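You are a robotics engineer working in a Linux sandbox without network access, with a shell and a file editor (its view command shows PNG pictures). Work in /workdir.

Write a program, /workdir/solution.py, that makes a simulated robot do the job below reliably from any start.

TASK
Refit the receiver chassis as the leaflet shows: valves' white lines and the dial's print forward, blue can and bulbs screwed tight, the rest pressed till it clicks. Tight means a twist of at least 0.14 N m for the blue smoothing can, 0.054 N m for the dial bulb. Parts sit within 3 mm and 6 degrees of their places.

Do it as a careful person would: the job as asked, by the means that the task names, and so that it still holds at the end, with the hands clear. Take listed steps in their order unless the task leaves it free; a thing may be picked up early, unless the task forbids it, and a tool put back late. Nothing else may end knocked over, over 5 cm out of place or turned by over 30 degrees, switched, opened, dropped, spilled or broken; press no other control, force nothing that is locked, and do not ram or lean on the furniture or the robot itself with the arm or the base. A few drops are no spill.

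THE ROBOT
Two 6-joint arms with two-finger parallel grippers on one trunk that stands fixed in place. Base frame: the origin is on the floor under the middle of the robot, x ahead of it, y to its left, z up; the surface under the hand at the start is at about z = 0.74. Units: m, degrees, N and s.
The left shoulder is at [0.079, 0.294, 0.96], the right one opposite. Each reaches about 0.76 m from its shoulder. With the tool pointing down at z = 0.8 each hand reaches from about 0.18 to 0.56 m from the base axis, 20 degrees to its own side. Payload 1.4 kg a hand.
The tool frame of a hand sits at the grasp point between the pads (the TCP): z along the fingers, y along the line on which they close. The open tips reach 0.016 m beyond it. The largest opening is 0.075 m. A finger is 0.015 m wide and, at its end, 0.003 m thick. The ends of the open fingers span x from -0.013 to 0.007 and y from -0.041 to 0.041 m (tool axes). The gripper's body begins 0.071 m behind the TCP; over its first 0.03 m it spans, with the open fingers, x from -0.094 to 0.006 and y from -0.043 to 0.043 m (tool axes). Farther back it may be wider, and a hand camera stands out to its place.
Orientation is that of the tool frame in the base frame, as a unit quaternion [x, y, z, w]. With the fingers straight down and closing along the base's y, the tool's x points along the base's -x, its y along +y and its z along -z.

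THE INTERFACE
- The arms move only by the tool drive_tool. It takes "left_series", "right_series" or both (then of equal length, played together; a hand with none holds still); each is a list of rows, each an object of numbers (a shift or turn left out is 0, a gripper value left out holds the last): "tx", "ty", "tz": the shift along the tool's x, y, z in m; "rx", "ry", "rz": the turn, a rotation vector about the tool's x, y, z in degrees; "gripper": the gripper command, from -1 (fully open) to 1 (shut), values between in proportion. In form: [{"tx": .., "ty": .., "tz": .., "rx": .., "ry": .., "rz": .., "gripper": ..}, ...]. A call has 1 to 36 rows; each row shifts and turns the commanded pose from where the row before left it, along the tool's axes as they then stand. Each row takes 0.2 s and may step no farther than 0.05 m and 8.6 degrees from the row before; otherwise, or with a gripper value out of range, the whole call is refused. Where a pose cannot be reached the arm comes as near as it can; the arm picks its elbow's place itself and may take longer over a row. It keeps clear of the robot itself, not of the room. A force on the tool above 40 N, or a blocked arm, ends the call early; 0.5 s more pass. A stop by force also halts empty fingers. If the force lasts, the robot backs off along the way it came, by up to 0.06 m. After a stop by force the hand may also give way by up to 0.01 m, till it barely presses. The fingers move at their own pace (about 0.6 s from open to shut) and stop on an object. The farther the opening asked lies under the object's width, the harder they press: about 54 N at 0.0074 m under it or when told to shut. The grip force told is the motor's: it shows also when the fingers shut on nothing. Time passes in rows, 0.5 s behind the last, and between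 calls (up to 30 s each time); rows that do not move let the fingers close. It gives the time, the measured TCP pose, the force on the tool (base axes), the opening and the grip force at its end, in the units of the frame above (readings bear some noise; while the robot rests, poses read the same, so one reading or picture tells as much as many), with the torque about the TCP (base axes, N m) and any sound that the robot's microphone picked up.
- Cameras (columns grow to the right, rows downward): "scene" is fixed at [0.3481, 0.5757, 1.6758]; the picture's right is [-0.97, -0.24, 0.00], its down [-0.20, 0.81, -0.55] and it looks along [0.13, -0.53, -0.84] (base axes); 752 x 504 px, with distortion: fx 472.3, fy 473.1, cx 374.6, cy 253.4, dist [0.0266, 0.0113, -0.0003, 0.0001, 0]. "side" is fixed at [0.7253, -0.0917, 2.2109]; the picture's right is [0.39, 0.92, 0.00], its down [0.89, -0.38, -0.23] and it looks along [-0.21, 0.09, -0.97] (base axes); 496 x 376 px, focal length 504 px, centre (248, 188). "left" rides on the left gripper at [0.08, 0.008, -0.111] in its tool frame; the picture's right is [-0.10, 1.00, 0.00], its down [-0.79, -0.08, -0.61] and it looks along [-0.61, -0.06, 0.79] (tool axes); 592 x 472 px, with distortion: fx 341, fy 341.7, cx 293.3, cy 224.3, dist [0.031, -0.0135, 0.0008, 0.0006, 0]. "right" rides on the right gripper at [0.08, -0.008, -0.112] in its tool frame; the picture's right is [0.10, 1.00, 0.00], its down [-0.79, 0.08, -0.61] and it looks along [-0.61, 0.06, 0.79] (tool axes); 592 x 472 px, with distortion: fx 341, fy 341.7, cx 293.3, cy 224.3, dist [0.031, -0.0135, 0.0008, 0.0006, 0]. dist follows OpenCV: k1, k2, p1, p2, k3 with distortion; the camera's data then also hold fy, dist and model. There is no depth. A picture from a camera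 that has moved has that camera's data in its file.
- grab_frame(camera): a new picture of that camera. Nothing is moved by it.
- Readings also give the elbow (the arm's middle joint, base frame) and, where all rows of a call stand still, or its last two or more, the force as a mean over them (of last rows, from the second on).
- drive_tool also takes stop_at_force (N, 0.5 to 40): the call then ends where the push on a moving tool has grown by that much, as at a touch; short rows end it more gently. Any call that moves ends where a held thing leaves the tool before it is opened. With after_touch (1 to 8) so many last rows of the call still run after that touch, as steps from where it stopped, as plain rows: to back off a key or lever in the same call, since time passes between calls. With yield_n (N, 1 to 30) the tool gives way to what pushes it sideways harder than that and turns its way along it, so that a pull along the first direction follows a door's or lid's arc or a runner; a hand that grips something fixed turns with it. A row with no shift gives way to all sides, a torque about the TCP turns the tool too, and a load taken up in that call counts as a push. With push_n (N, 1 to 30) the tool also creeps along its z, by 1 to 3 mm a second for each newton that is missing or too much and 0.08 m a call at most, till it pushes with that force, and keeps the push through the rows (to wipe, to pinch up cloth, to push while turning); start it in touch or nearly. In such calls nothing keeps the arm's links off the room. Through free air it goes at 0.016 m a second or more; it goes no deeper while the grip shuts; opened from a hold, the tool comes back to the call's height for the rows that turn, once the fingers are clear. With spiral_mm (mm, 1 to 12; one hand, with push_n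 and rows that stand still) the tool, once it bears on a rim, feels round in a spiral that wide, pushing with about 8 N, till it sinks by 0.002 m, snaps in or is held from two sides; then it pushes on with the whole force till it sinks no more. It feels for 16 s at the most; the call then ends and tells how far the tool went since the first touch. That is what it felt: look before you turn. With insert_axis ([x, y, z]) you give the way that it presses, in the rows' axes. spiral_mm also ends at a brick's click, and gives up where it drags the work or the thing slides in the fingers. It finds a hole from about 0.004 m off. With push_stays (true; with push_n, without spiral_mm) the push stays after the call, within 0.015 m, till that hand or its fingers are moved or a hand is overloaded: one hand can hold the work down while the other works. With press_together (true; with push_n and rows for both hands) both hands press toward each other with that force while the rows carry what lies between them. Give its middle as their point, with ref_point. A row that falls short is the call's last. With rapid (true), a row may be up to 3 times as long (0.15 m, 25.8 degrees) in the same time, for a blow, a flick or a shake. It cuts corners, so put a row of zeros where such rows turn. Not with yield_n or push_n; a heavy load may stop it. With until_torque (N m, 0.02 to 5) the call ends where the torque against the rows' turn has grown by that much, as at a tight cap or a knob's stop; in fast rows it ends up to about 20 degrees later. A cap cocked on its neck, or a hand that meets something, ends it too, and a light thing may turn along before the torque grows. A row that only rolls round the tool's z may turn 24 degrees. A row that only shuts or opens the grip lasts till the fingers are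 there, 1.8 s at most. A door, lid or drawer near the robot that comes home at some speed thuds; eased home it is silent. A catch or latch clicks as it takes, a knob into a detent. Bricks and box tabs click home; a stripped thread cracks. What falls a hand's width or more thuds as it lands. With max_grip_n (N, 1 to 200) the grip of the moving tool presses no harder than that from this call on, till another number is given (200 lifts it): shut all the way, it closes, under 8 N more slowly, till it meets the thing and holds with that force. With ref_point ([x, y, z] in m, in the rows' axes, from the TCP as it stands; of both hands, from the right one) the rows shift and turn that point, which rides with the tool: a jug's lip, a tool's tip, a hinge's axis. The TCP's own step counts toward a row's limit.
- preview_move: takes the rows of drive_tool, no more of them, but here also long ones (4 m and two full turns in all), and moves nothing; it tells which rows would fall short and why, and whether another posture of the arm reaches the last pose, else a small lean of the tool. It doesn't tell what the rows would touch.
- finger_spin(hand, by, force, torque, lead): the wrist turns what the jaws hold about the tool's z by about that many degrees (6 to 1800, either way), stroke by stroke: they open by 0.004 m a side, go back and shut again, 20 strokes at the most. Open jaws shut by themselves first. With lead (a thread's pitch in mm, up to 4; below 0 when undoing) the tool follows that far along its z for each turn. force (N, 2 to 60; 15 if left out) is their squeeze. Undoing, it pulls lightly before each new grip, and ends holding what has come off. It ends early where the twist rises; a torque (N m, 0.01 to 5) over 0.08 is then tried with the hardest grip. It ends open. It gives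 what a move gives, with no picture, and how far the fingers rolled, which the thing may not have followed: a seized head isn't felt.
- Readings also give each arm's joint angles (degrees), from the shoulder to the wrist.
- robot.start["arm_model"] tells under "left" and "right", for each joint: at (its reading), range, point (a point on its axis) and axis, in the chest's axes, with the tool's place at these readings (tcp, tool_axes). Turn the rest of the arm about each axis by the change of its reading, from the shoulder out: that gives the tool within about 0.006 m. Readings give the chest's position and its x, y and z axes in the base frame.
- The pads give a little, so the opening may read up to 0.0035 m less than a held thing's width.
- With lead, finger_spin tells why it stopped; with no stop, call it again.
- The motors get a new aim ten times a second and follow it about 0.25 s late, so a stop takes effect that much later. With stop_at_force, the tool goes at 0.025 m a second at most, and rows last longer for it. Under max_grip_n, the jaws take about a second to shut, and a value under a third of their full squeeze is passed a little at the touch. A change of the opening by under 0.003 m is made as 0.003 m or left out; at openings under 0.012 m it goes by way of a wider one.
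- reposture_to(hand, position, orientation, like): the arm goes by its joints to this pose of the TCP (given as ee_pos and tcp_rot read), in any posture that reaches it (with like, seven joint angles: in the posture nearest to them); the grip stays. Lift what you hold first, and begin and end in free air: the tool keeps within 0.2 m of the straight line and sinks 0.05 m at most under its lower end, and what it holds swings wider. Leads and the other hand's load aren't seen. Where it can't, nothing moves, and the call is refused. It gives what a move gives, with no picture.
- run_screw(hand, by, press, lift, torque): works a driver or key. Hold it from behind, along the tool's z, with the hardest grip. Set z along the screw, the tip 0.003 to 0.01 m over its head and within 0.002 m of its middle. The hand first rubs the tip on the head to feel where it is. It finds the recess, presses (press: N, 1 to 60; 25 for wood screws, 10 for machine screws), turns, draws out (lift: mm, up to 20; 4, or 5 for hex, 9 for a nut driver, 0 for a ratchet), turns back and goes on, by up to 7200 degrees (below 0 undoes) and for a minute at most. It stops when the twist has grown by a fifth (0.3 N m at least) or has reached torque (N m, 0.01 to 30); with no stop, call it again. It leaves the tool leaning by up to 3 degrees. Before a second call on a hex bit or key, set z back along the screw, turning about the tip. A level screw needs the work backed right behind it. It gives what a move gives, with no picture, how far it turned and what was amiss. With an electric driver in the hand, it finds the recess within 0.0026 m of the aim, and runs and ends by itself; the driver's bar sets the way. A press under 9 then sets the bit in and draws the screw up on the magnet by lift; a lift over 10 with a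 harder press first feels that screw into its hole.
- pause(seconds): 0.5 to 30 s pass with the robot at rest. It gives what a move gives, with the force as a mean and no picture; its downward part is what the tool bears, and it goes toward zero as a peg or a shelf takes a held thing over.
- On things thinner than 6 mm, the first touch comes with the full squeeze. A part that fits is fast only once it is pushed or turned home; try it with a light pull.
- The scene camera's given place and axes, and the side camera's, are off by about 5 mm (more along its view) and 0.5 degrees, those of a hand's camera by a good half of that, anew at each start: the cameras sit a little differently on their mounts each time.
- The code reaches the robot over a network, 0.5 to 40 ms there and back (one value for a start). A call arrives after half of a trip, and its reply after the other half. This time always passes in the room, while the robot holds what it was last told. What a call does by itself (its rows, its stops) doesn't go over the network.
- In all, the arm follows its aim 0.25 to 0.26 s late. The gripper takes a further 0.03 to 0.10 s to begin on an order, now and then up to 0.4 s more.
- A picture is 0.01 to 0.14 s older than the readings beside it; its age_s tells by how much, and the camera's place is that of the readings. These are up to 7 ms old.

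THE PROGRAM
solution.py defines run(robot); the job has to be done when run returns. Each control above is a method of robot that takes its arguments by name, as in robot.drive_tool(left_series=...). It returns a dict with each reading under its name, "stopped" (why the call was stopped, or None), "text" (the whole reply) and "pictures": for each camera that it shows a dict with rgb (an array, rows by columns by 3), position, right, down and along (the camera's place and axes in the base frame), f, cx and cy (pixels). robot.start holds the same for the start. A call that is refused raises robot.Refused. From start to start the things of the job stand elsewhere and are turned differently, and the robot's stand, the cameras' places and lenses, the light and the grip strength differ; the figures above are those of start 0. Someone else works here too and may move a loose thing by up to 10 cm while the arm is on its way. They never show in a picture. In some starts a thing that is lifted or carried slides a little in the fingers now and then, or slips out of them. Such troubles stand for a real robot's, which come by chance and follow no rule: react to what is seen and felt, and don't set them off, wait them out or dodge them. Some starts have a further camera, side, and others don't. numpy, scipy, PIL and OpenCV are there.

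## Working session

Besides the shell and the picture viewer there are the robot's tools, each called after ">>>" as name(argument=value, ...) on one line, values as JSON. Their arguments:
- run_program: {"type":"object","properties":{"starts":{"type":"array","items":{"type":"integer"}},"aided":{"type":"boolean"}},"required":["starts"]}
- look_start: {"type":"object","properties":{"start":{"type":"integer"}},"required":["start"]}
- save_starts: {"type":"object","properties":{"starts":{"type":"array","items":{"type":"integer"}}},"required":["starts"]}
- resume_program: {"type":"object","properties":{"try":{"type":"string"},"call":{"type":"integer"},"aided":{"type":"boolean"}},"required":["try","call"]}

Start 0 reads:
time: 0.0
left_ee_pos: [0.3424, 0.1985, 0.9763]
left_tcp_rot: [-0.001, 1.0, 0.003, 0.0]
left_contact_force: [-0.1, -0.1, 0.1]
left_ft_torque: [0.01, 0.0, 0.0]
left_finger_gap: 0.075
left_gripper_force: 0.0
left_joint angles: [17.4, 15.3, 0.0, 88.0, 76.7, 90.4, 17.6]
left_elbow: [0.146, 0.273, 1.2149]
right_ee_pos: [0.3177, -0.0996, 0.9757]
right_tcp_rot: [-0.001, 1.0, 0.004, -0.001]
right_contact_force: [0.0, 0.4, -0.2]
right_ft_torque: [0.0, 0.03, 0.0]
right_finger_gap: 0.075
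right_gripper_force: 0.1
right_joint angles: [33.4, 19.9, 0.0, 82.1, 77.9, 89.6, 33.4]
right_elbow: [0.1521, -0.2389, 1.208]
chest position: [0.0002, -0.0002, 0.9603]
chest axes: [[1.0, 0.0, 0.0], [0.0, 1.0, 0.0], [0.0, 0.0, 1.0]]
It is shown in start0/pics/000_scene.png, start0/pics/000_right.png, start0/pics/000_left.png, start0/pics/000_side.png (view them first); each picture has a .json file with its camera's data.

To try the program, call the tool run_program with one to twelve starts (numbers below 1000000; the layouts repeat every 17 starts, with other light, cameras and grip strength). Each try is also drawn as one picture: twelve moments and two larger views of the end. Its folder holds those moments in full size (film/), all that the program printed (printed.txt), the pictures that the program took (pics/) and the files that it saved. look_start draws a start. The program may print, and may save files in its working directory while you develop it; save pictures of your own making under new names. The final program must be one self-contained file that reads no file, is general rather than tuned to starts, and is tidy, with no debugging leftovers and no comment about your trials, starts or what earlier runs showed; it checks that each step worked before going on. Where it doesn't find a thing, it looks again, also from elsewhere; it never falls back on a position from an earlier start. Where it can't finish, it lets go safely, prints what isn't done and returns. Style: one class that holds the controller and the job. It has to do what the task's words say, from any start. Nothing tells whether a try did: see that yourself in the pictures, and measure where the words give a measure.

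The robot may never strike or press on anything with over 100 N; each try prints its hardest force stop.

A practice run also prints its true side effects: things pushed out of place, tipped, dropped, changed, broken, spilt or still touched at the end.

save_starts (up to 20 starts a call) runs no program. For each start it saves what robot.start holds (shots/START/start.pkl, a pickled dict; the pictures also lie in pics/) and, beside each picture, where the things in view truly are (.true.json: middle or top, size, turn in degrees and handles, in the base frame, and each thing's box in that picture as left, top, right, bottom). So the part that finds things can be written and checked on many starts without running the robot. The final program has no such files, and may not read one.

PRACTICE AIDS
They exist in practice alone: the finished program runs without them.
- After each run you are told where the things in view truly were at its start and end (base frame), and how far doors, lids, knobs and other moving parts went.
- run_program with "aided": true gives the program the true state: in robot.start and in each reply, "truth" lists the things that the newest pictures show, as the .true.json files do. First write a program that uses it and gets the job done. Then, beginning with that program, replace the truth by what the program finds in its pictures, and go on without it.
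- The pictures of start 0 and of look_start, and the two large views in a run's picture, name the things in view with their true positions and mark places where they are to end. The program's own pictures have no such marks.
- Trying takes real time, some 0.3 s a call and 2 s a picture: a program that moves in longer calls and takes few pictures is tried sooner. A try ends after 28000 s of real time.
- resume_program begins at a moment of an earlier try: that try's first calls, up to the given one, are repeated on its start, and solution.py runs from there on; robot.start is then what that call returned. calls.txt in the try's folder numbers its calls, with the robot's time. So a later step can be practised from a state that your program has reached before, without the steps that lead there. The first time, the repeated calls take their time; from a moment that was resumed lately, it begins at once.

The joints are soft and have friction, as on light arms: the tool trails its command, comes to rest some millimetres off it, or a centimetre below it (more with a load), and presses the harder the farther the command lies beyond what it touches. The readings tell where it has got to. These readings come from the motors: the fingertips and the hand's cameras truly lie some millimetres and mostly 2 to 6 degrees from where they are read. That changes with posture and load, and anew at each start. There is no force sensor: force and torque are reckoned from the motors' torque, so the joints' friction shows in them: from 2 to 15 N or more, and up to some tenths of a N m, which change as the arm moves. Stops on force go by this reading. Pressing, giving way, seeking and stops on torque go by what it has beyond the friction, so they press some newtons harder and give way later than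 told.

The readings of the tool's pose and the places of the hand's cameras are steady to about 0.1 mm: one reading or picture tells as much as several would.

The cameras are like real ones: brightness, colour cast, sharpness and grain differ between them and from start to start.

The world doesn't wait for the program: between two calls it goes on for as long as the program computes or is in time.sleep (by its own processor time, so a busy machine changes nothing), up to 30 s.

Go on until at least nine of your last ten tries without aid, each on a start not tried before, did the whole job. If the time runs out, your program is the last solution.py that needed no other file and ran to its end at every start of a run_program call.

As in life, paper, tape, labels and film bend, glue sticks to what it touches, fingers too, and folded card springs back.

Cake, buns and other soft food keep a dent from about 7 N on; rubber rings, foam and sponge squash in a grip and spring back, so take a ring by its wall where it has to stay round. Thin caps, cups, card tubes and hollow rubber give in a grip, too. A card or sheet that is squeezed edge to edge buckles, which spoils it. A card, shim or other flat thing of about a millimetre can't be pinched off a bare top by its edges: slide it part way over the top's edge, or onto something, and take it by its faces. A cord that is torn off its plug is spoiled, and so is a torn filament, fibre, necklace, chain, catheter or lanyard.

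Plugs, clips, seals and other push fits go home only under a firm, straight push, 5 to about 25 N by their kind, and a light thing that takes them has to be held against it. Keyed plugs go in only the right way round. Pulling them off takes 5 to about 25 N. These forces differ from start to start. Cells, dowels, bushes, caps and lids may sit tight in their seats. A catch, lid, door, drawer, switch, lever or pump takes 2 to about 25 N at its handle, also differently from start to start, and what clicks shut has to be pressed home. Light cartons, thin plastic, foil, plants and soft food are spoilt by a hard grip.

```bash
cd /workdir; ls -laR . | head -50; cat start0/pics/*.json; nproc; free -g; python -c "import cv2,scipy,numpy;print(cv2.__version__,scipy.__version__,numpy.__version__)"
```

```text
.:
total 16
drwxr-xr-x  4 agent agent 4096 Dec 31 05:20 .
drwxr-xr-x 22 root  root  4096 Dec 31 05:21 ..
drwxr-xr-x  2 agent agent 4096 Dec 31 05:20 pics
drwxr-xr-x  3 agent agent 4096 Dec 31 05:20 start0

./pics:
total 8
drwxr-xr-x 2 agent agent 4096 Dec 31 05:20 .
drwxr-xr-x 4 agent agent 4096 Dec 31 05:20 ..

./start0:
total 12
drwxr-xr-x 3 agent agent 4096 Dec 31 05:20 .
drwxr-xr-x 4 agent agent 4096 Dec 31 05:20 ..
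drwxr-xr-x 2 agent agent 4096 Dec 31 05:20 pics

./start0/pics:
total 1548
drwxr-xr-x 2 agent agent   4096 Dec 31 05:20 .
drwxr-xr-x 3 agent agent   4096 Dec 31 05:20 ..
-rw-r--r-- 1 agent agent    276 Jan  1  1970 000_left.json
-rw-r--r-- 1 agent agent 344881 Jan  1  1970 000_left.png
-rw-r--r-- 1 agent agent    276 Jan  1  1970 000_right.json
-rw-r--r-- 1 agent agent 366004 Jan  1  1970 000_right.png
-rw-r--r-- 1 agent agent    276 Jan  1  1970 000_scene.json
-rw-r--r-- 1 agent agent 534566 Jan  1  1970 000_scene.png
-rw-r--r-- 1 agent agent    197 Jan  1  1970 000_side.json
-rw-r--r-- 1 agent agent 306762 Jan  1  1970 000_side.png
{"position": [0.2619, 0.2072, 1.0864], "right": [0.0959, 0.9953, 0.0062], "down": [0.7865, -0.0796, 0.6125], "along": [0.6101, -0.0539, -0.7905], "f": 341.0, "cx": 293.3, "cy": 224.3, "fy": 341.7, "dist": [0.031, -0.0135, 0.0008, 0.0006, 0], "model": "radial", "age_s": 0.025}{"position": [0.2389, -0.1074, 1.0868], "right": [-0.0974, 0.9952, 0.0062], "down": [0.7885, 0.0734, 0.6106], "along": [0.6073, 0.0643, -0.7919], "f": 341.0, "cx": 293.3, "cy": 224.3, "fy": 341.7, "dist": [0.031, -0.0135, 0.0008, 0.0006, 0], "model": "radial", "age_s": 0.033}{"position": [0.3481, 0.5757, 1.6758], "right": [-0.9705, -0.241, 0.0], "down": [-0.2013, 0.8109, -0.5495], "along": [0.1324, -0.5333, -0.8355], "f": 472.3, "cx": 374.6, "cy": 253.4, "fy": 473.1, "dist": [0.0266, 0.0113, -0.0003, 0.0001, 0], "model": "radial", "age_s": 0.029}{"position": [0.7253, -0.0917, 2.2109], "right": [0.3931, 0.9195, 0.0], "down": [0.8947, -0.3825, -0.2308], "along": [-0.2122, 0.0907, -0.973], "f": 504.2, "cx": 248.0, "cy": 188.0, "age_s": 0.046}2
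               total        used        free      shared  buff/cache   available
Mem:               3           0           3           0           0           3
Swap:              0           0           0
4.12.0 1.16.1 2.3.5
```

View /workdir/start0/pics/000_scene.png

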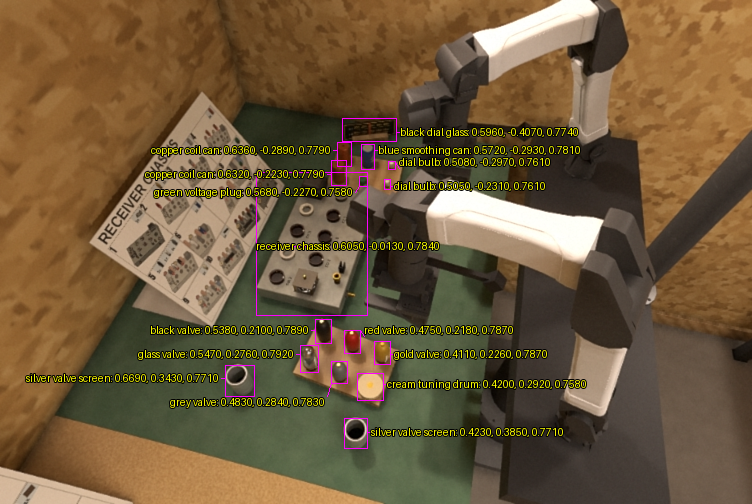

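View /workdir/start0/pics/000_right.png

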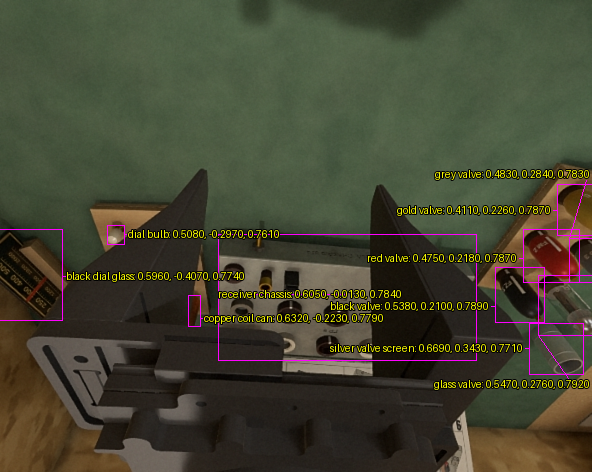

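View /workdir/start0/pics/000_left.png

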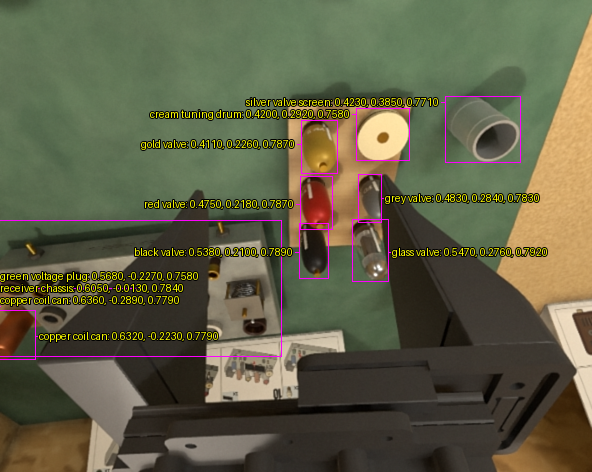

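View /workdir/start0/pics/000_side.png

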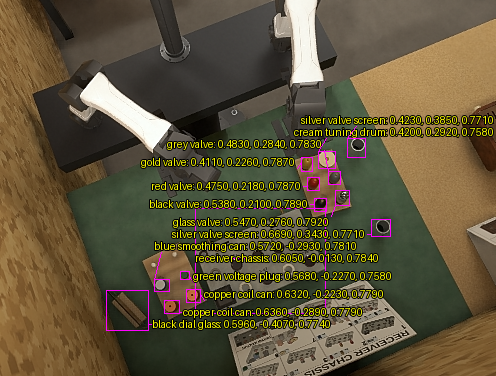

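>>> save_starts(starts=[0,1,2,3,4,5,6,7,8,9,10,11,12,13,14,15,16,17,18,19])

```text
shots/0: start.pkl, pics/000_scene.true.json, pics/000_right.true.json, pics/000_left.true.json, pics/000_side.true.json
shots/1: start.pkl, pics/000_scene.true.json, pics/000_right.true.json, pics/000_left.true.json, pics/000_side.true.json
shots/2: start.pkl, pics/000_scene.true.json, pics/000_right.true.json, pics/000_left.true.json, pics/000_side.true.json
shots/3: start.pkl, pics/000_scene.true.json, pics/000_right.true.json, pics/000_left.true.json, pics/000_side.true.json
shots/4: start.pkl, pics/000_scene.true.json, pics/000_right.true.json, pics/000_left.true.json, pics/000_side.true.json
shots/5: start.pkl, pics/000_scene.true.json, pics/000_right.true.json, pics/000_left.true.json, pics/000_side.true.json
shots/6: start.pkl, pics/000_scene.true.json, pics/000_right.true.json, pics/000_left.true.json, pics/000_side.true.json
shots/7: start.pkl, pics/000_scene.true.json, pics/000_right.true.json, pics/000_left.true.json, pics/000_side.true.json
shots/8: start.pkl, pics/000_scene.true.json, pics/000_right.true.json, pics/000_left.true.json, pics/000_side.true.json
shots/9: start.pkl, pics/000_scene.true.json, pics/000_right.true.json, pics/000_left.true.json, pics/000_side.true.json
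shots/10: start.pkl, pics/000_scene.true.json, pics/000_right.true.json, pics/000_left.true.json, pics/000_side.true.json
shots/11: start.pkl, pics/000_scene.true.json, pics/000_right.true.json, pics/000_left.true.json, pics/000_side.true.json
shots/12: start.pkl, pics/000_scene.true.json, pics/000_right.true.json, pics/000_left.true.json, pics/000_side.true.json
shots/13: start.pkl, pics/000_scene.true.json, pics/000_right.true.json, pics/000_left.true.json, pics/000_side.true.json
shots/14: start.pkl, pics/000_scene.true.json, pics/000_right.true.json, pics/000_left.true.json, pics/000_side.true.json
shots/15: start.pkl, pics/000_scene.true.json, pics/000_right.true.json, pics/000_left.true.json, pics/000_side.true.json
shots/16: start.pkl, pics/000_scene.true.json, pics/000_right.true.json, pics/000_left.true.json, pics/000_side.true.json
shots/17: start.pkl, pics/000_scene.true.json, pics/000_right.true.json, pics/000_left.true.json, pics/000_side.true.json
shots/18: start.pkl, pics/000_scene.true.json, pics/000_right.true.json, pics/000_left.true.json, pics/000_side.true.json
shots/19: start.pkl, pics/000_scene.true.json, pics/000_right.true.json, pics/000_left.true.json, pics/000_side.true.json
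```

```bash
cd /workdir; ls shots/0 shots/0/pics; cat shots/0/pics/000_scene.true.json; echo; python -c "
import pickle
d=pickle.load(open('shots/0/start.pkl','rb'))
for k,v in d.items():
    if k=='pictures':
        for c,p in v.items(): print(c,{a:(b if a!='rgb' else b.shape) for a,b in p.items()})
    else: print(repr(k),v)
"
```

```text
shots/0:
pics
start.pkl

shots/0/pics:
000_left.json
000_left.png
000_left.true.json
000_right.json
000_right.png
000_right.true.json
000_scene.json
000_scene.png
000_scene.true.json
000_side.json
000_side.png
000_side.true.json
{"time_s": 0.0, "things": [{"name": "receiver chassis", "centre": [0.605, -0.013, 0.784], "size": [0.324, 0.21, 0.088], "yaw": -91.0, "tilt": 0, "foot_top_z": [0.74, 0.828], "box": [256, 172, 367, 315]}, {"name": "black dial glass", "centre": [0.596, -0.407, 0.774], "size": [0.15, 0.004, 0.056], "yaw": -157.0, "tilt": 0, "foot_top_z": [0.746, 0.802], "box": [342, 118, 396, 141]}, {"name": "red valve", "centre": [0.475, 0.218, 0.787], "size": [0.031, 0.031, 0.082], "yaw": -72.0, "tilt": 0, "foot_top_z": [0.746, 0.828], "box": [344, 330, 360, 353]}, {"name": "gold valve", "centre": [0.411, 0.226, 0.787], "size": [0.031, 0.031, 0.082], "yaw": -132.0, "tilt": 0, "foot_top_z": [0.746, 0.828], "box": [374, 341, 390, 364]}, {"name": "grey valve", "centre": [0.483, 0.284, 0.783], "size": [0.031, 0.031, 0.074], "yaw": -87.0, "tilt": 0, "foot_top_z": [0.746, 0.82], "box": [331, 361, 347, 383]}, {"name": "glass valve", "centre": [0.547, 0.276, 0.792], "size": [0.031, 0.031, 0.092], "yaw": -112.0, "tilt": 0, "foot_top_z": [0.746, 0.838], "box": [300, 345, 318, 372]}, {"name": "black valve", "centre": [0.538, 0.21, 0.789], "size": [0.031, 0.031, 0.086], "yaw": -57.0, "tilt": 0, "foot_top_z": [0.746, 0.832], "box": [315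, 319, 331, 343]}, {"name": "cream tuning drum", "centre": [0.42, 0.292, 0.758], "size": [0.05, 0.05, 0.024], "yaw": -97.0, "tilt": 0, "foot_top_z": [0.746, 0.77], "box": [357, 373, 383, 400]}, {"name": "copper coil can", "centre": [0.632, -0.223, 0.779], "size": [0.034, 0.034, 0.066], "yaw": -87.0, "tilt": 0, "foot_top_z": [0.746, 0.812], "box": [331, 160, 346, 185]}, {"name": "silver valve screen", "centre": [0.423, 0.385, 0.771], "size": [0.04, 0.04, 0.062], "yaw": -58.0, "tilt": 0, "foot_top_z": [0.74, 0.802], "box": [344, 418, 367, 448]}, {"name": "copper coil can", "centre": [0.636, -0.289, 0.779], "size": [0.034, 0.034, 0.066], "yaw": -87.0, "tilt": 0, "foot_top_z": [0.746, 0.812], "box": [337, 142, 351, 166]}, {"name": "silver valve screen", "centre": [0.669, 0.343, 0.771], "size": [0.04, 0.04, 0.062], "yaw": -74.0, "tilt": 0, "foot_top_z": [0.74, 0.802], "box": [225, 365, 254, 396]}, {"name": "blue smoothing can", "centre": [0.572, -0.293, 0.781], "size": [0.032, 0.032, 0.07], "yaw": -87.0, "tilt": 0, "foot_top_z": [0.746, 0.816], "box": [361, 144, 374, 169]}, {"name": "green voltage plug", "centre": [0.568, -0.227, 0.758], "size": [0.022, 0.022, 0.025], "yaw": -87.0, "tilt": 0, "foot_top_z": [0.746, 0.771], "box": [359, 176, 367, 186]}, {"name": "dial bulb", "centre": [0.505, -0.231, 0.761], "size": [0.015, 0.015, 0.031], "yaw": -87.0, "tilt": 0, "foot_top_z": [0.746, 0.777], "box": [384, 179, 390, 189]}, {"name": "dial bulb", "centre": [0.508, -0.297, 0.761], "size": [0.015, 0.015, 0.031], "yaw": -87.0, "tilt": 0, "foot_top_z": [0.746, 0.777], "box": [388, 161, 395, 169]}]}
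'stopped' None
'text' time: 0.0
left_ee_pos: [0.3424, 0.1985, 0.9763]
left_tcp_rot: [-0.001, 1.0, 0.003, 0.0]
left_contact_force: [-0.1, -0.1, 0.1]
left_ft_torque: [0.01, 0.0, 0.0]
left_finger_gap: 0.075
left_gripper_force: 0.0
left_joint angles: [17.4, 15.3, 0.0, 88.0, 76.7, 90.4, 17.6]
left_elbow: [0.146, 0.273, 1.2149]
right_ee_pos: [0.3177, -0.0996, 0.9757]
right_tcp_rot: [-0.001, 1.0, 0.004, -0.001]
right_contact_force: [0.0, 0.4, -0.2]
right_ft_torque: [0.0, 0.03, 0.0]
right_finger_gap: 0.075
right_gripper_force: 0.1
right_joint angles: [33.4, 19.9, 0.0, 82.1, 77.9, 89.6, 33.4]
right_elbow: [0.1521, -0.2389, 1.208]
chest position: [0.0002, -0.0002, 0.9603]
chest axes: [[1.0, 0.0, 0.0], [0.0, 1.0, 0.0], [0.0, 0.0, 1.0]]
'time' 0.0
'left_ee_pos' [0.3424, 0.1985, 0.9763]
'left_tcp_rot' [-0.001, 1.0, 0.003, 0.0]
'left_contact_force' [-0.1, -0.1, 0.1]
'left_ft_torque' [0.01, 0.0, 0.0]
'left_finger_gap' 0.075
'left_gripper_force' 0.0
'left_joint angles' [17.4, 15.3, 0.0, 88.0, 76.7, 90.4, 17.6]
'left_elbow' [0.146, 0.273, 1.2149]
'right_ee_pos' [0.3177, -0.0996, 0.9757]
'right_tcp_rot' [-0.001, 1.0, 0.004, -0.001]
'right_contact_force' [0.0, 0.4, -0.2]
'right_ft_torque' [0.0, 0.03, 0.0]
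'right_finger_gap' 0.075
'right_gripper_force' 0.1
'right_joint angles' [33.4, 19.9, 0.0, 82.1, 77.9, 89.6, 33.4]
'right_elbow' [0.1521, -0.2389, 1.208]
'chest position' [0.0002, -0.0002, 0.9603]
'chest axes' [[1.0, 0.0, 0.0], [0.0, 1.0, 0.0], [0.0, 0.0, 1.0]]
scene {'position': array([0.3481, 0.5757, 1.6758]), 'right': array([-0.9705, -0.241 ,  0.    ]), 'down': array([-0.2013,  0.8109, -0.5495]), 'along': array([ 0.1324, -0.5333, -0.8355]), 'f': 472.3, 'cx': 374.6, 'cy': 253.4, 'fy': 473.1, 'dist': array([ 0.0266,  0.0113, -0.0003,  0.0001,  0.    ]), 'model': 'radial', 'age_s': 0.029, 'rgb': (504, 752, 3)}
right {'position': array([ 0.2389, -0.1074,  1.0868]), 'right': array([-0.0974,  0.9952,  0.0062]), 'down': array([0.7885, 0.0734, 0.6106]), 'along': array([ 0.6073,  0.0643, -0.7919]), 'f': 341.0, 'cx': 293.3, 'cy': 224.3, 'fy': 341.7, 'dist': array([ 0.031 , -0.0135,  0.0008,  0.0006,  0.    ]), 'model': 'radial', 'age_s': 0.033, 'rgb': (472, 592, 3)}
left {'position': array([0.2619, 0.2072, 1.0864]), 'right': array([0.0959, 0.9953, 0.0062]), 'down': array([ 0.7865, -0.0796,  0.6125]), 'along': array([ 0.6101, -0.0539, -0.7905]), 'f': 341.0, 'cx': 293.3, 'cy': 224.3, 'fy': 341.7, 'dist': array([ 0.031 , -0.0135,  0.0008,  0.0006,  0.    ]), 'model': 'radial', 'age_s': 0.025, 'rgb': (472, 592, 3)}
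side {'position': array([ 0.7253, -0.0917,  2.2109]), 'right': array([0.3931, 0.9195, 0.    ]), 'down': array([ 0.8947, -0.3825, -0.2308]), 'along': array([-0.2122,  0.0907, -0.973 ]), 'f': 504.2, 'cx': 248.0, 'cy': 188.0, 'age_s': 0.046, 'rgb': (376, 496, 3)}
'arm_model' {'left': {'at': [17.43, 15.35, 0.01, 88.0, 76.73, 90.38, 17.56], 'range': [[-148.0, 173.0], [-88.0, 118.0], [0.0, 0.0], [2.0, 175.0], [-88.0, 88.0], [2.0, 178.0], [-118.0, 118.0]], 'point': [[0.06, 0.3, -0.0409], [0.0791, 0.294, 0.0], [0.0791, 0.294, 0.0], [0.1457, 0.2731, 0.2546], [0.3864, 0.1975, 0.2564], [0.424, 0.1857, 0.1824], [0.3863, 0.1978, 0.1471]], 'axis': [[0.0, 0.0, -1.0], [0.2995, 0.9541, 0.0], [0.0, 0.0, 0.0], [0.2995, 0.9541, 0.0], [0.2995, 0.9541, 0.0], [0.9541, -0.2995, -0.0013], [-0.0007, -0.0068, 1.0]], 'slides': [False, False, False, False, False, False, False], 'tcp': [0.3424, 0.1986, 0.0161], 'tool_axes': [[-1.0, -0.0022, -0.0007], [-0.0022, 1.0, 0.0068], [0.0007, 0.0068, -1.0]]}, 'right': {'at': [33.41, 19.91, 0.0, 82.06, 77.95, 89.6, 33.36], 'range': [[-148.0, 173.0], [-88.0, 118.0], [0.0, 0.0], [2.0, 175.0], [-88.0, 88.0], [2.0, 178.0], [-118.0, 118.0]], 'point': [[0.06, -0.3, -0.0409], [0.0767, -0.289, 0.0], [0.0767, -0.289, 0.0], [0.1517, -0.2395, 0.2482], [0.3622, -0.1006, 0.2561], [0.3953, -0.0788, 0.1822], [0.3622, -0.1004, 0.1468]], 'axis': [[0.0, 0.0, 1.0], [-0.5506, 0.8348, 0.0], [0.0, 0.0, 0.0], [-0.5506, 0.8348, 0.0], [-0.5506, 0.8348, 0.0], [-0.8348, -0.5506, -0.0015], [-0.0026, 0.0066, -1.0]], 'slides': [False, False, False, False, False, False, False], 'tcp': [0.3179, -0.0995, 0.0159], 'tool_axes': [[-1.0, -0.0009, 0.0026], [-0.0009, 1.0, 0.0066], [-0.0026, 0.0066, -1.0]]}}
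```

```bash
cd /workdir; mkdir -p v; python -c "
import cv2,numpy as np
for j in range(0,18,6):
    ims=[cv2.imread(f'shots/{i}/pics/000_scene.png') for i in range(j,j+6)]
    ims=[cv2.resize(i,(752,504)) for i in ims]
    cv2.imwrite(f'v/sc{j}.png',np.vstack([np.hstack(ims[k:k+2]) for k in (0,2,4)]))
"
```

```text
(no output)
```

View /workdir/v/sc0.png

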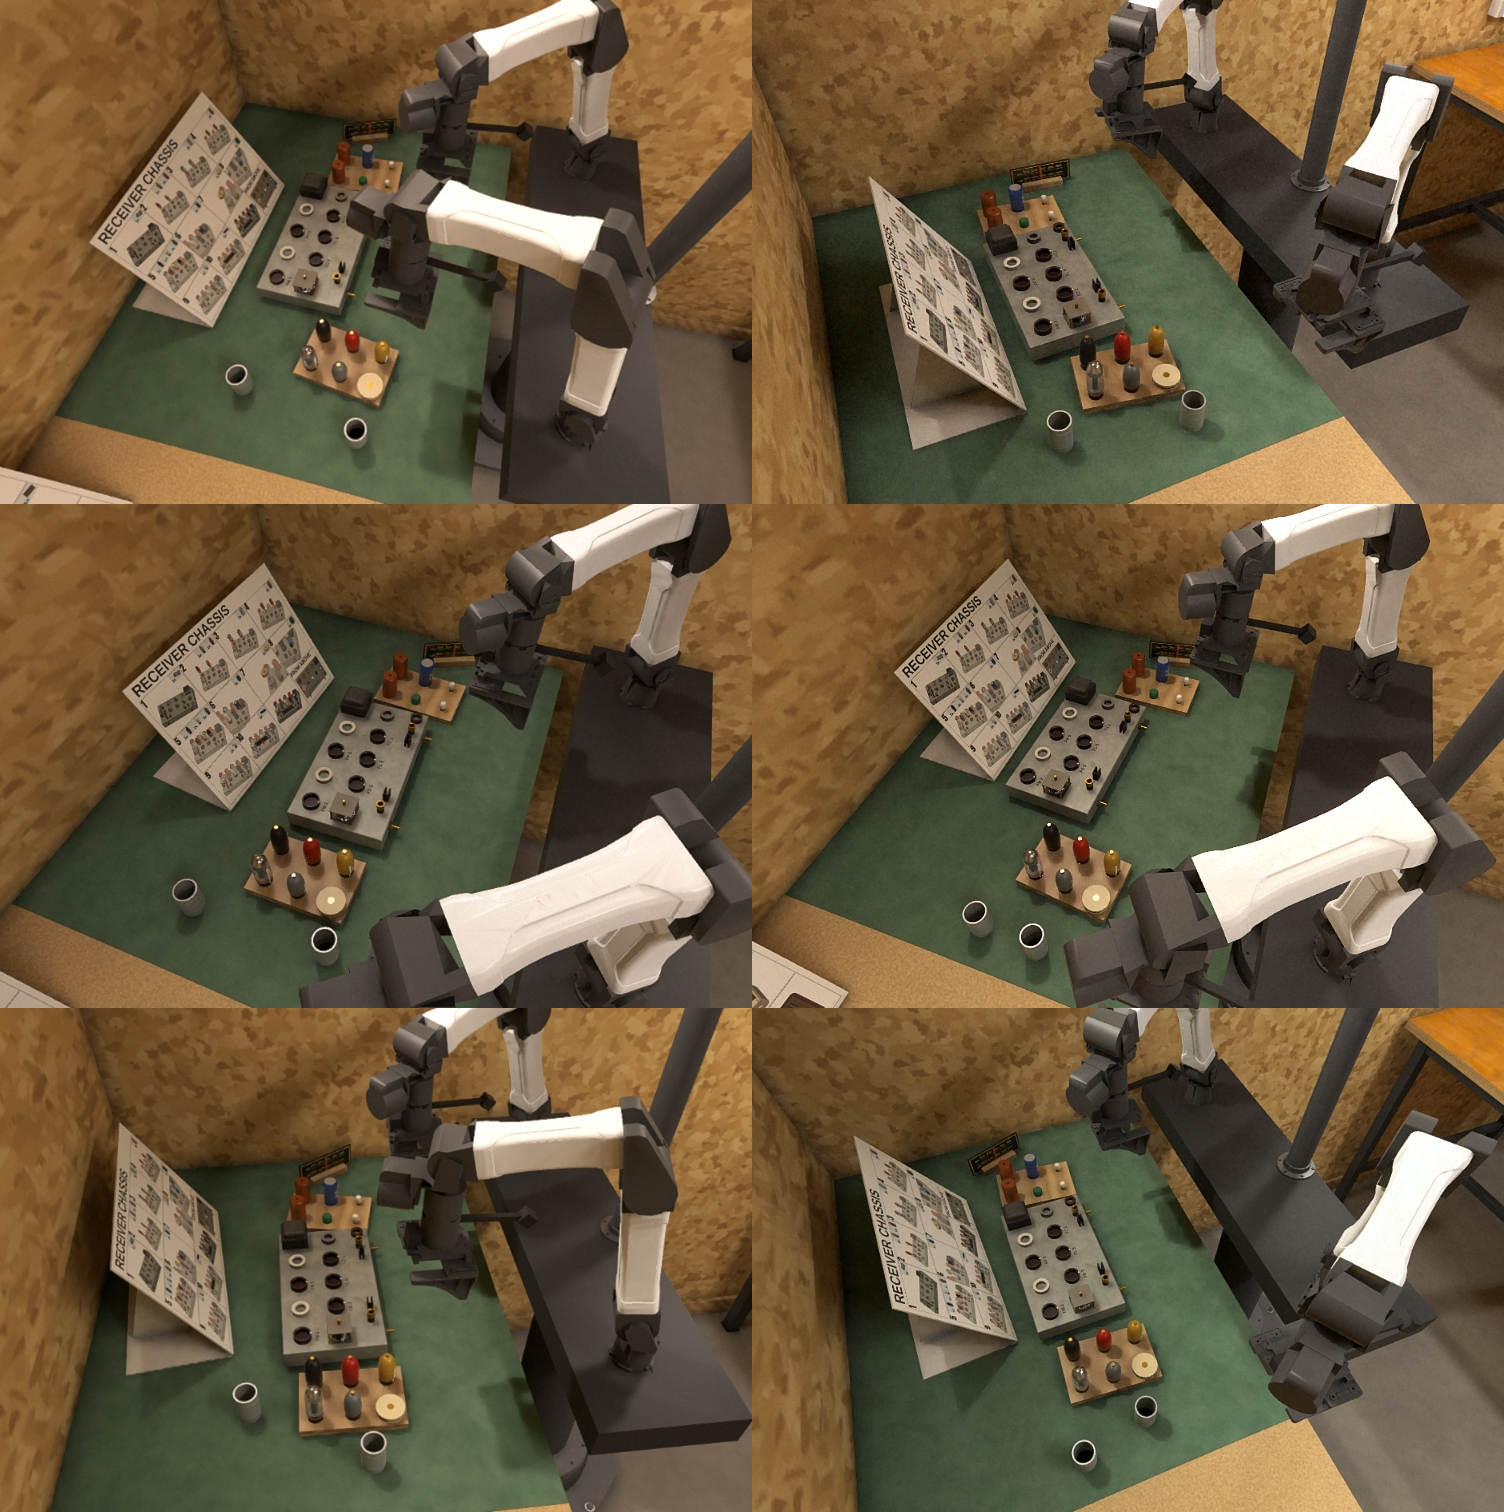

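```bash
cd /workdir; cat > tab.py <<'E'
import json,glob,pickle,sys
for i in range(20):
    T={}
    for f in glob.glob(f'shots/{i}/pics/*.true.json'):
        for t in json.load(open(f))['things']:
            T[(t['name'],tuple(t['centre']))]=t
    d=pickle.load(open(f'shots/{i}/start.pkl','rb'))
    print('==',i,d['left_ee_pos'],d['right_ee_pos'],d['chest position'],{c:(p['rgb'].shape[:2],p['f']) for c,p in d['pictures'].items()},d['pictures']['scene']['position'])
    print('  '+'; '.join(f"{''.join(w[:4] for w in k[0].split()[:2])} {k[1][0]:.3f},{k[1][1]:.3f},{t['yaw']:.0f}"+(f" z{t['foot_top_z'][0]}" if 'chas' in k[0] else '') for k,t in sorted(T.items())))
E
python tab.py
```

```text
== 0 [0.3424, 0.1985, 0.9763] [0.3177, -0.0996, 0.9757] [0.0002, -0.0002, 0.9603] {'scene': ((504, 752), 472.3), 'right': ((472, 592), 341.0), 'left': ((472, 592), 341.0), 'side': ((376, 496), 504.2)} [0.3481 0.5757 1.6758]
  blacdial 0.596,-0.407,-157; blacvalv 0.538,0.210,-57; bluesmoo 0.572,-0.293,-87; coppcoil 0.632,-0.223,-87; coppcoil 0.636,-0.289,-87; creatuni 0.420,0.292,-97; dialbulb 0.505,-0.231,-87; dialbulb 0.508,-0.297,-87; glasvalv 0.547,0.276,-112; goldvalv 0.411,0.226,-132; greevolt 0.568,-0.227,-87; greyvalv 0.483,0.284,-87; recechas 0.605,-0.013,-91 z0.74; redvalv 0.475,0.218,-72; silvvalv 0.423,0.385,-58; silvvalv 0.669,0.343,-74
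== 1 [0.2511, 0.4745, 0.9755] [0.3085, -0.1222, 0.9763] [-0.0, -0.0001, 0.96] {'scene': ((504, 752), 666.0), 'right': ((472, 592), 341.0), 'left': ((472, 592), 341.0), 'side': ((376, 496), 516.5)} [0.8295 0.9683 1.7074]
  blacdial 0.464,-0.386,177; blacvalv 0.569,0.214,-60; bluesmoo 0.551,-0.294,-94; coppcoil 0.615,-0.298,-94; coppcoil 0.619,-0.232,-94; creatuni 0.454,0.301,-100; dialbulb 0.487,-0.290,-94; dialbulb 0.492,-0.224,-94; glasvalv 0.580,0.279,-115; goldvalv 0.443,0.236,-135; greevolt 0.555,-0.228,-94; greyvalv 0.517,0.290,-90; recechas 0.557,-0.007,-89 z0.74; redvalv 0.506,0.225,-75; silvvalv 0.448,0.388,-89; silvvalv 0.665,0.339,-96
== 2 [0.252, 0.4752, 0.9759] [0.2625, -0.0736, 0.9762] [0.0001, -0.0002, 0.96] {'scene': ((504, 752), 542.6), 'right': ((472, 592), 341.0), 'left': ((472, 592), 341.0), 'side': ((376, 496), 443.8)} [0.2636 0.6166 1.65  ]
  blacdial 0.461,-0.401,-154; blacvalv 0.607,0.223,-49; bluesmoo 0.497,-0.291,-91; coppcoil 0.561,-0.292,-91; coppcoil 0.562,-0.226,-91; creatuni 0.477,0.287,-89; dialbulb 0.433,-0.289,-91; dialbulb 0.434,-0.223,-91; glasvalv 0.605,0.289,-104; goldvalv 0.479,0.221,-124; greevolt 0.498,-0.225,-91; greyvalv 0.541,0.288,-79; recechas 0.528,-0.003,-87 z0.74; redvalv 0.543,0.222,-64; silvvalv 0.453,0.362,-93; silvvalv 0.703,0.371,-78
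== 3 [0.2529, 0.4797, 0.9755] [0.3106, -0.1209, 0.9761] [0.0, -0.0001, 0.9599] {'scene': ((504, 752), 513.4), 'right': ((472, 592), 341.0), 'left': ((472, 592), 341.0), 'side': ((376, 496), 397.1)} [0.2679 0.647  1.6341]
  blacdial 0.502,-0.393,-169; blacvalv 0.571,0.228,-55; bluesmoo 0.516,-0.302,-90; coppcoil 0.580,-0.302,-90; coppcoil 0.580,-0.236,-90; creatuni 0.449,0.305,-95; dialbulb 0.452,-0.302,-90; dialbulb 0.452,-0.236,-90; glasvalv 0.577,0.294,-110; goldvalv 0.443,0.240,-130; greevolt 0.516,-0.236,-90; greyvalv 0.513,0.300,-85; recechas 0.606,-0.011,-93 z0.74; redvalv 0.507,0.234,-70; silvvalv 0.518,0.414,-98; silvvalv 0.626,0.411,-108
== 4 [0.3393, 0.1996, 0.9761] [0.3155, -0.1074, 0.9762] [0.0001, 0.0001, 0.9601] {'scene': ((504, 752), 666.0), 'right': ((472, 592), 341.0), 'left': ((472, 592), 341.0), 'side': ((376, 496), 353.7)} [0.5665 0.9342 1.7449]
  blacdial 0.522,-0.401,-149; blacvalv 0.582,0.225,-52; bluesmoo 0.518,-0.280,-102; coppcoil 0.580,-0.293,-102; coppcoil 0.594,-0.228,-102; creatuni 0.457,0.294,-92; dialbulb 0.455,-0.267,-102; dialbulb 0.468,-0.202,-102; glasvalv 0.584,0.291,-107; goldvalv 0.454,0.228,-127; greevolt 0.531,-0.215,-102; greyvalv 0.520,0.292,-82; recechas 0.532,0.009,-89 z0.74; redvalv 0.518,0.227,-67; silvvalv 0.495,0.378,-117; silvvalv 0.698,0.261,-55
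== 5 [0.2517, 0.4755, 0.9745] [0.3196, -0.0973, 0.9763] [0.0, 0.0002, 0.9602] {'scene': ((504, 752), 481.7), 'right': ((472, 592), 341.0), 'left': ((472, 592), 341.0), 'side': ((376, 496), 516.5)} [0.6278 0.6153 1.6699]
  blacdial 0.596,-0.381,-158; blacvalv 0.576,0.218,-54; bluesmoo 0.520,-0.292,-95; coppcoil 0.584,-0.297,-95; coppcoil 0.590,-0.232,-95; creatuni 0.453,0.293,-94; dialbulb 0.457,-0.287,-95; dialbulb 0.462,-0.221,-95; glasvalv 0.580,0.284,-109; goldvalv 0.448,0.227,-129; greevolt 0.526,-0.226,-95; greyvalv 0.517,0.288,-84; recechas 0.525,-0.005,-90 z0.74; redvalv 0.512,0.223,-69; silvvalv 0.487,0.378,-105; silvvalv 0.616,0.411,-118
== 6 [0.2519, 0.4766, 0.9746] [0.3191, -0.0974, 0.9759] [-0.0001, 0.0, 0.96] {'scene': ((504, 752), 608.1), 'right': ((472, 592), 341.0), 'left': ((472, 592), 341.0), 'side': ((376, 496), 516.5)} [0.7825 0.7635 1.4076]
  blacdial 0.509,-0.412,-157; blacvalv 0.561,0.220,-53; bluesmoo 0.531,-0.299,-95; coppcoil 0.595,-0.304,-95; coppcoil 0.601,-0.239,-95; creatuni 0.437,0.293,-93; dialbulb 0.468,-0.294,-95; dialbulb 0.473,-0.228,-95; glasvalv 0.565,0.286,-108; goldvalv 0.433,0.227,-128; greevolt 0.537,-0.233,-95; greyvalv 0.501,0.290,-83; recechas 0.546,-0.010,-94 z0.74; redvalv 0.497,0.224,-68; silvvalv 0.474,0.403,-58; silvvalv 0.555,0.359,-81
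== 7 [0.2554, 0.4719, 0.9758] [0.3169, -0.1095, 0.9762] [-0.0, -0.0, 0.9599] {'scene': ((504, 752), 666.0), 'right': ((472, 592), 341.0), 'left': ((472, 592), 341.0), 'side': ((376, 496), 409.3)} [0.4584 1.0182 1.8063]
  blacdial 0.642,-0.400,-145; blacvalv 0.599,0.197,-54; bluesmoo 0.538,-0.296,-90; coppcoil 0.602,-0.296,-90; coppcoil 0.602,-0.230,-90; creatuni 0.477,0.273,-94; dialbulb 0.474,-0.295,-90; dialbulb 0.474,-0.229,-90; glasvalv 0.604,0.263,-109; goldvalv 0.472,0.207,-129; greevolt 0.538,-0.230,-90; greyvalv 0.540,0.268,-84; recechas 0.528,-0.010,-90 z0.74; redvalv 0.535,0.202,-69; silvvalv 0.457,0.371,-103; silvvalv 0.533,0.358,-77
== 8 [0.2513, 0.4782, 1.0015] [0.2583, -0.0868, 1.021] [0.0, -0.0001, 0.96] {'scene': ((504, 752), 544.4), 'right': ((472, 592), 341.0), 'left': ((472, 592), 341.0), 'side': ((376, 496), 516.5)} [0.2738 0.553  1.712 ]
  blacdial 0.476,-0.393,-162; blacvalv 0.624,0.237,-47; bluesmoo 0.523,-0.290,-90; coppcoil 0.587,-0.289,-90; coppcoil 0.587,-0.223,-90; creatuni 0.492,0.296,-87; dialbulb 0.459,-0.290,-90; dialbulb 0.459,-0.224,-90; glasvalv 0.620,0.303,-102; goldvalv 0.496,0.230,-122; greevolt 0.523,-0.224,-90; greyvalv 0.556,0.299,-77; recechas 0.616,0.008,-92 z0.74; redvalv 0.560,0.233,-62; silvvalv 0.520,0.382,-88; silvvalv 0.696,0.362,-100
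== 9 [0.338, 0.2001, 0.9752] [0.263, -0.0696, 0.9757] [-0.0, 0.0001, 0.96] {'scene': ((504, 752), 542.8), 'right': ((472, 592), 341.0), 'left': ((472, 592), 341.0), 'side': ((376, 496), 516.5)} [0.7809 0.4272 1.6911]
  blacdial 0.569,-0.406,-162; blacvalv 0.547,0.229,-55; bluesmoo 0.556,-0.290,-87; coppcoil 0.616,-0.221,-87; coppcoil 0.620,-0.287,-87; creatuni 0.426,0.306,-95; dialbulb 0.489,-0.227,-87; dialbulb 0.492,-0.293,-87; glasvalv 0.553,0.294,-110; goldvalv 0.420,0.241,-130; greevolt 0.553,-0.224,-87; greyvalv 0.490,0.300,-85; recechas 0.563,0.000,-89 z0.74; redvalv 0.484,0.235,-70; silvvalv 0.429,0.380,-69; silvvalv 0.689,0.247,-87
== 10 [0.2488, 0.4787, 0.975] [0.2605, -0.0827, 1.0249] [0.0001, -0.0, 0.96] {'scene': ((504, 752), 568.0), 'right': ((472, 592), 341.0), 'left': ((472, 592), 341.0), 'side': ((376, 496), 405.1)} [0.8436 0.6397 1.5741]
  blacdial 0.503,-0.406,-167; blacvalv 0.615,0.240,-45; bluesmoo 0.529,-0.284,-89; coppcoil 0.592,-0.217,-89; coppcoil 0.593,-0.283,-89; creatuni 0.482,0.294,-85; dialbulb 0.464,-0.220,-89; dialbulb 0.465,-0.286,-89; glasvalv 0.609,0.306,-100; goldvalv 0.488,0.228,-120; greevolt 0.528,-0.218,-89; greyvalv 0.545,0.300,-75; recechas 0.609,0.003,-83 z0.74; redvalv 0.552,0.234,-60; silvvalv 0.435,0.403,-89; silvvalv 0.563,0.394,-91
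== 11 [0.3097, 0.1257, 0.9768] [0.3154, -0.1064, 0.9762] [0.0002, -0.0, 0.9601] {'scene': ((504, 752), 538.1), 'right': ((472, 592), 341.0), 'left': ((472, 592), 341.0), 'side': ((376, 496), 516.5)} [0.8235 0.5134 1.6356]
  blacdial 0.616,-0.390,-171; blacvalv 0.542,0.236,-48; bluesmoo 0.587,-0.294,-82; coppcoil 0.641,-0.219,-82; coppcoil 0.650,-0.284,-82; creatuni 0.411,0.297,-88; dialbulb 0.514,-0.238,-82; dialbulb 0.524,-0.303,-82; glasvalv 0.539,0.302,-103; goldvalv 0.414,0.231,-123; greevolt 0.577,-0.228,-82; greyvalv 0.475,0.300,-78; recechas 0.595,-0.001,-92 z0.74; redvalv 0.478,0.234,-63; silvvalv 0.406,0.387,-77; silvvalv 0.685,0.282,-80
== 12 [0.25, 0.4761, 0.9747] [0.2633, -0.0713, 1.0001] [0.0001, 0.0002, 0.96] {'scene': ((504, 752), 557.0), 'right': ((472, 592), 341.0), 'left': ((472, 592), 341.0), 'side': ((376, 496), 440.2)} [0.3727 0.8334 1.4297]
  blacdial 0.549,-0.388,-147; blacvalv 0.568,0.235,-49; bluesmoo 0.565,-0.292,-89; coppcoil 0.628,-0.225,-89; coppcoil 0.629,-0.290,-89; creatuni 0.440,0.299,-89; dialbulb 0.500,-0.227,-89; dialbulb 0.501,-0.293,-89; glasvalv 0.568,0.301,-104; goldvalv 0.440,0.233,-124; greevolt 0.564,-0.226,-89; greyvalv 0.504,0.300,-79; recechas 0.594,-0.003,-93 z0.74; redvalv 0.504,0.234,-64; silvvalv 0.492,0.402,-79; silvvalv 0.648,0.257,-120
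== 13 [0.2514, 0.4742, 1.0049] [0.2643, -0.068, 0.9759] [-0.0, -0.0, 0.96] {'scene': ((504, 752), 576.7), 'right': ((472, 592), 341.0), 'left': ((472, 592), 341.0), 'side': ((376, 496), 413.0)} [0.6304 0.8295 1.4061]
  blacdial 0.423,-0.400,-174; blacvalv 0.515,0.229,-43; bluesmoo 0.518,-0.297,-84; coppcoil 0.574,-0.225,-84; coppcoil 0.581,-0.291,-84; creatuni 0.380,0.278,-83; dialbulb 0.447,-0.238,-84; dialbulb 0.454,-0.304,-84; glasvalv 0.507,0.294,-98; goldvalv 0.388,0.212,-118; greevolt 0.511,-0.232,-84; greyvalv 0.443,0.286,-73; recechas 0.554,-0.007,-92 z0.74; redvalv 0.452,0.220,-58; silvvalv 0.478,0.399,-114; silvvalv 0.682,0.310,-80
== 14 [0.2554, 0.4732, 1.0108] [0.3162, -0.1041, 0.9761] [0.0002, -0.0, 0.9598] {'scene': ((504, 752), 567.8), 'right': ((472, 592), 341.0), 'left': ((472, 592), 341.0), 'side': ((376, 496), 447.1)} [0.4103 0.8479 1.4139]
  blacdial 0.528,-0.386,-161; blacvalv 0.639,0.223,-57; bluesmoo 0.465,-0.302,-92; coppcoil 0.529,-0.303,-92; coppcoil 0.531,-0.237,-92; creatuni 0.520,0.304,-97; dialbulb 0.401,-0.300,-92; dialbulb 0.403,-0.234,-92; glasvalv 0.647,0.288,-112; goldvalv 0.512,0.239,-132; greevolt 0.467,-0.236,-92; greyvalv 0.584,0.296,-87; recechas 0.534,0.003,-90 z0.74; redvalv 0.576,0.231,-72; silvvalv 0.422,0.293,-71; silvvalv 0.709,0.397,-75
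== 15 [0.2544, 0.4781, 0.9792] [0.2639, -0.0701, 0.9766] [-0.0, 0.0, 0.96] {'scene': ((504, 752), 571.3), 'right': ((472, 592), 341.0), 'left': ((472, 592), 341.0), 'side': ((376, 496), 467.9)} [0.4636 0.8605 1.4294]
  blacdial 0.503,-0.397,-145; blacvalv 0.553,0.226,-48; bluesmoo 0.573,-0.299,-92; coppcoil 0.637,-0.301,-92; coppcoil 0.639,-0.235,-92; creatuni 0.422,0.287,-88; dialbulb 0.509,-0.296,-92; dialbulb 0.511,-0.230,-92; glasvalv 0.550,0.292,-103; goldvalv 0.425,0.221,-123; greevolt 0.575,-0.233,-92; greyvalv 0.486,0.289,-78; recechas 0.578,-0.005,-83 z0.74; redvalv 0.489,0.223,-63; silvvalv 0.507,0.394,-67; silvvalv 0.636,0.285,-59
== 16 [0.2494, 0.4774, 0.9753] [0.3157, -0.1051, 0.9759] [0.0001, 0.0001, 0.96] {'scene': ((504, 752), 485.4), 'right': ((472, 592), 341.0), 'left': ((472, 592), 341.0), 'side': ((376, 496), 374.4)} [0.6483 0.6186 1.6773]
  blacdial 0.613,-0.404,-154; blacvalv 0.557,0.229,-48; bluesmoo 0.473,-0.289,-88; coppcoil 0.536,-0.221,-88; coppcoil 0.537,-0.287,-88; creatuni 0.426,0.290,-88; dialbulb 0.408,-0.225,-88; dialbulb 0.410,-0.291,-88; glasvalv 0.554,0.295,-103; goldvalv 0.429,0.224,-123; greevolt 0.472,-0.223,-88; greyvalv 0.490,0.293,-78; recechas 0.559,0.004,-90 z0.74; redvalv 0.493,0.227,-63; silvvalv 0.425,0.381,-105; silvvalv 0.626,0.404,-59
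== 17 [0.2526, 0.4735, 0.9748] [0.3004, -0.1428, 0.9762] [-0.0001, 0.0001, 0.9601] {'scene': ((504, 752), 460.0), 'right': ((472, 592), 341.0), 'left': ((472, 592), 341.0), 'side': ((376, 496), 407.3)} [0.2456 0.5527 1.7046]
  blacdial 0.596,-0.407,-157; blacvalv 0.538,0.210,-57; bluesmoo 0.572,-0.293,-87; coppcoil 0.632,-0.223,-87; coppcoil 0.636,-0.289,-87; creatuni 0.419,0.292,-97; dialbulb 0.505,-0.230,-87; dialbulb 0.509,-0.296,-87; glasvalv 0.546,0.276,-112; goldvalv 0.411,0.226,-132; greevolt 0.569,-0.227,-87; greyvalv 0.483,0.284,-87; recechas 0.605,-0.013,-91 z0.74; redvalv 0.475,0.218,-72; silvvalv 0.423,0.385,-58; silvvalv 0.669,0.343,-74
== 18 [0.3447, 0.1947, 0.9761] [0.3028, -0.1367, 0.9764] [-0.0001, 0.0001, 0.9602] {'scene': ((504, 752), 538.5), 'right': ((472, 592), 341.0), 'left': ((472, 592), 341.0), 'side': ((376, 496), 516.5)} [0.8177 0.5393 1.5681]
  blacdial 0.464,-0.386,177; blacvalv 0.569,0.214,-60; bluesmoo 0.551,-0.294,-94; coppcoil 0.615,-0.298,-94; coppcoil 0.619,-0.232,-94; creatuni 0.454,0.301,-100; dialbulb 0.487,-0.290,-94; dialbulb 0.492,-0.224,-94; glasvalv 0.580,0.279,-115; goldvalv 0.443,0.236,-135; greevolt 0.555,-0.228,-94; greyvalv 0.517,0.290,-90; recechas 0.557,-0.007,-89 z0.74; redvalv 0.506,0.225,-75; silvvalv 0.448,0.388,-89; silvvalv 0.665,0.339,-96
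== 19 [0.2527, 0.4767, 1.0249] [0.318, -0.1013, 0.9761] [-0.0, -0.0, 0.96] {'scene': ((504, 752), 538.3), 'right': ((472, 592), 341.0), 'left': ((472, 592), 341.0), 'side': ((376, 496), 424.2)} [0.8778 0.4781 1.6738]
  blacdial 0.461,-0.401,-154; blacvalv 0.606,0.224,-49; bluesmoo 0.497,-0.290,-91; coppcoil 0.561,-0.291,-91; coppcoil 0.562,-0.225,-91; creatuni 0.477,0.287,-89; dialbulb 0.433,-0.289,-91; dialbulb 0.434,-0.223,-91; glasvalv 0.605,0.290,-104; goldvalv 0.478,0.221,-124; greevolt 0.498,-0.224,-91; greyvalv 0.541,0.289,-79; recechas 0.528,-0.003,-87 z0.74; redvalv 0.542,0.223,-64; silvvalv 0.453,0.362,-93; silvvalv 0.703,0.371,-78
```

```bash
cd /workdir; cat > solution.py <<'E'
import numpy as np, cv2, pickle, os, time
from scipy.spatial.transform import Rotation as Ro
np.set_printoptions(precision=4,suppress=True,linewidth=200)
DOWN=np.diag([-1.,1,-1])
def ori(yaw=0,pitch=0):
    return Ro.from_euler('z',yaw,degrees=True).as_matrix()@Ro.from_euler('y',-pitch,degrees=True).as_matrix()@DOWN
class J:
    def __init__(s,r):
        s.r=r; s.last=r.start; s.n=0
        s.cmd={h:s.pose(h) for h in('left','right')}
    def pose(s,h):
        return np.array(s.last[h+'_ee_pos']),Ro.from_quat(s.last[h+'_tcp_rot']).as_matrix()
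    def go(s,h,p,R,g=None):
        p0,R0=s.cmd[h]; p=np.array(p,float)
        rv=Ro.from_matrix(R0.T@R).as_rotvec()
        n=int(max(1,np.ceil(np.linalg.norm(p-p0)/0.03),np.ceil(np.degrees(np.linalg.norm(rv))/7)))
        rows=[];Rc=R0
        for i in range(n):
            t=Rc.T@(p-p0)/n; r=np.degrees(rv)/n
            rows.append(dict(tx=t[0],ty=t[1],tz=t[2],rx=r[0],ry=r[1],rz=r[2]))
            if g is not None: rows[-1]['gripper']=g
            Rc=Rc@Ro.from_rotvec(rv/n).as_matrix()
        t0=time.time()
        s.last=s.r.drive_tool(**{h+'_series':[{k:float(v) for k,v in r.items()} for r in rows]})
        s.cmd[h]=(p,R)
        q,Q=s.pose(h)
        print(h,'go',p,'err',q-p,np.degrees(Ro.from_matrix(Q@R.T).as_rotvec()),s.last['stopped'],list(s.last.get('pictures',{})),'F',s.last[h+'_contact_force'],s.last['time'],round(time.time()-t0,2))
    def snap(s,c):
        t0=time.time()
        r=s.r.grab_frame(camera=c)
        p=r['pictures'][c]; p['rgb']
        print('snap',c,r.get('time'),round(time.time()-t0,2))
        return r
def run(robot):
    j=J(robot)
    print(os.getcwd())
    j.go('left',[0.34,0.2,1.05],ori(0,0))
    print(j.last['text']); print(list(j.last))
    j.go('right',[0.3,-0.3,1.0],ori(0,0))
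    j.go('left',[0.5,0.0,1.05],ori(-10,40))
    r=j.snap('left'); print(r['text'],list(r))
    for y in (0.13,0,-0.13):
        for x,z in((0.74,1.02),(0.70,0.95),(0.67,0.89)):
            j.go('left',[x,y,z],ori(-10,35))
            j.snap('left')
    j.snap('scene')
    j.go('left',[0.5,0.1,1.0],ori(0,0))
E
```

```text
(no output)
```

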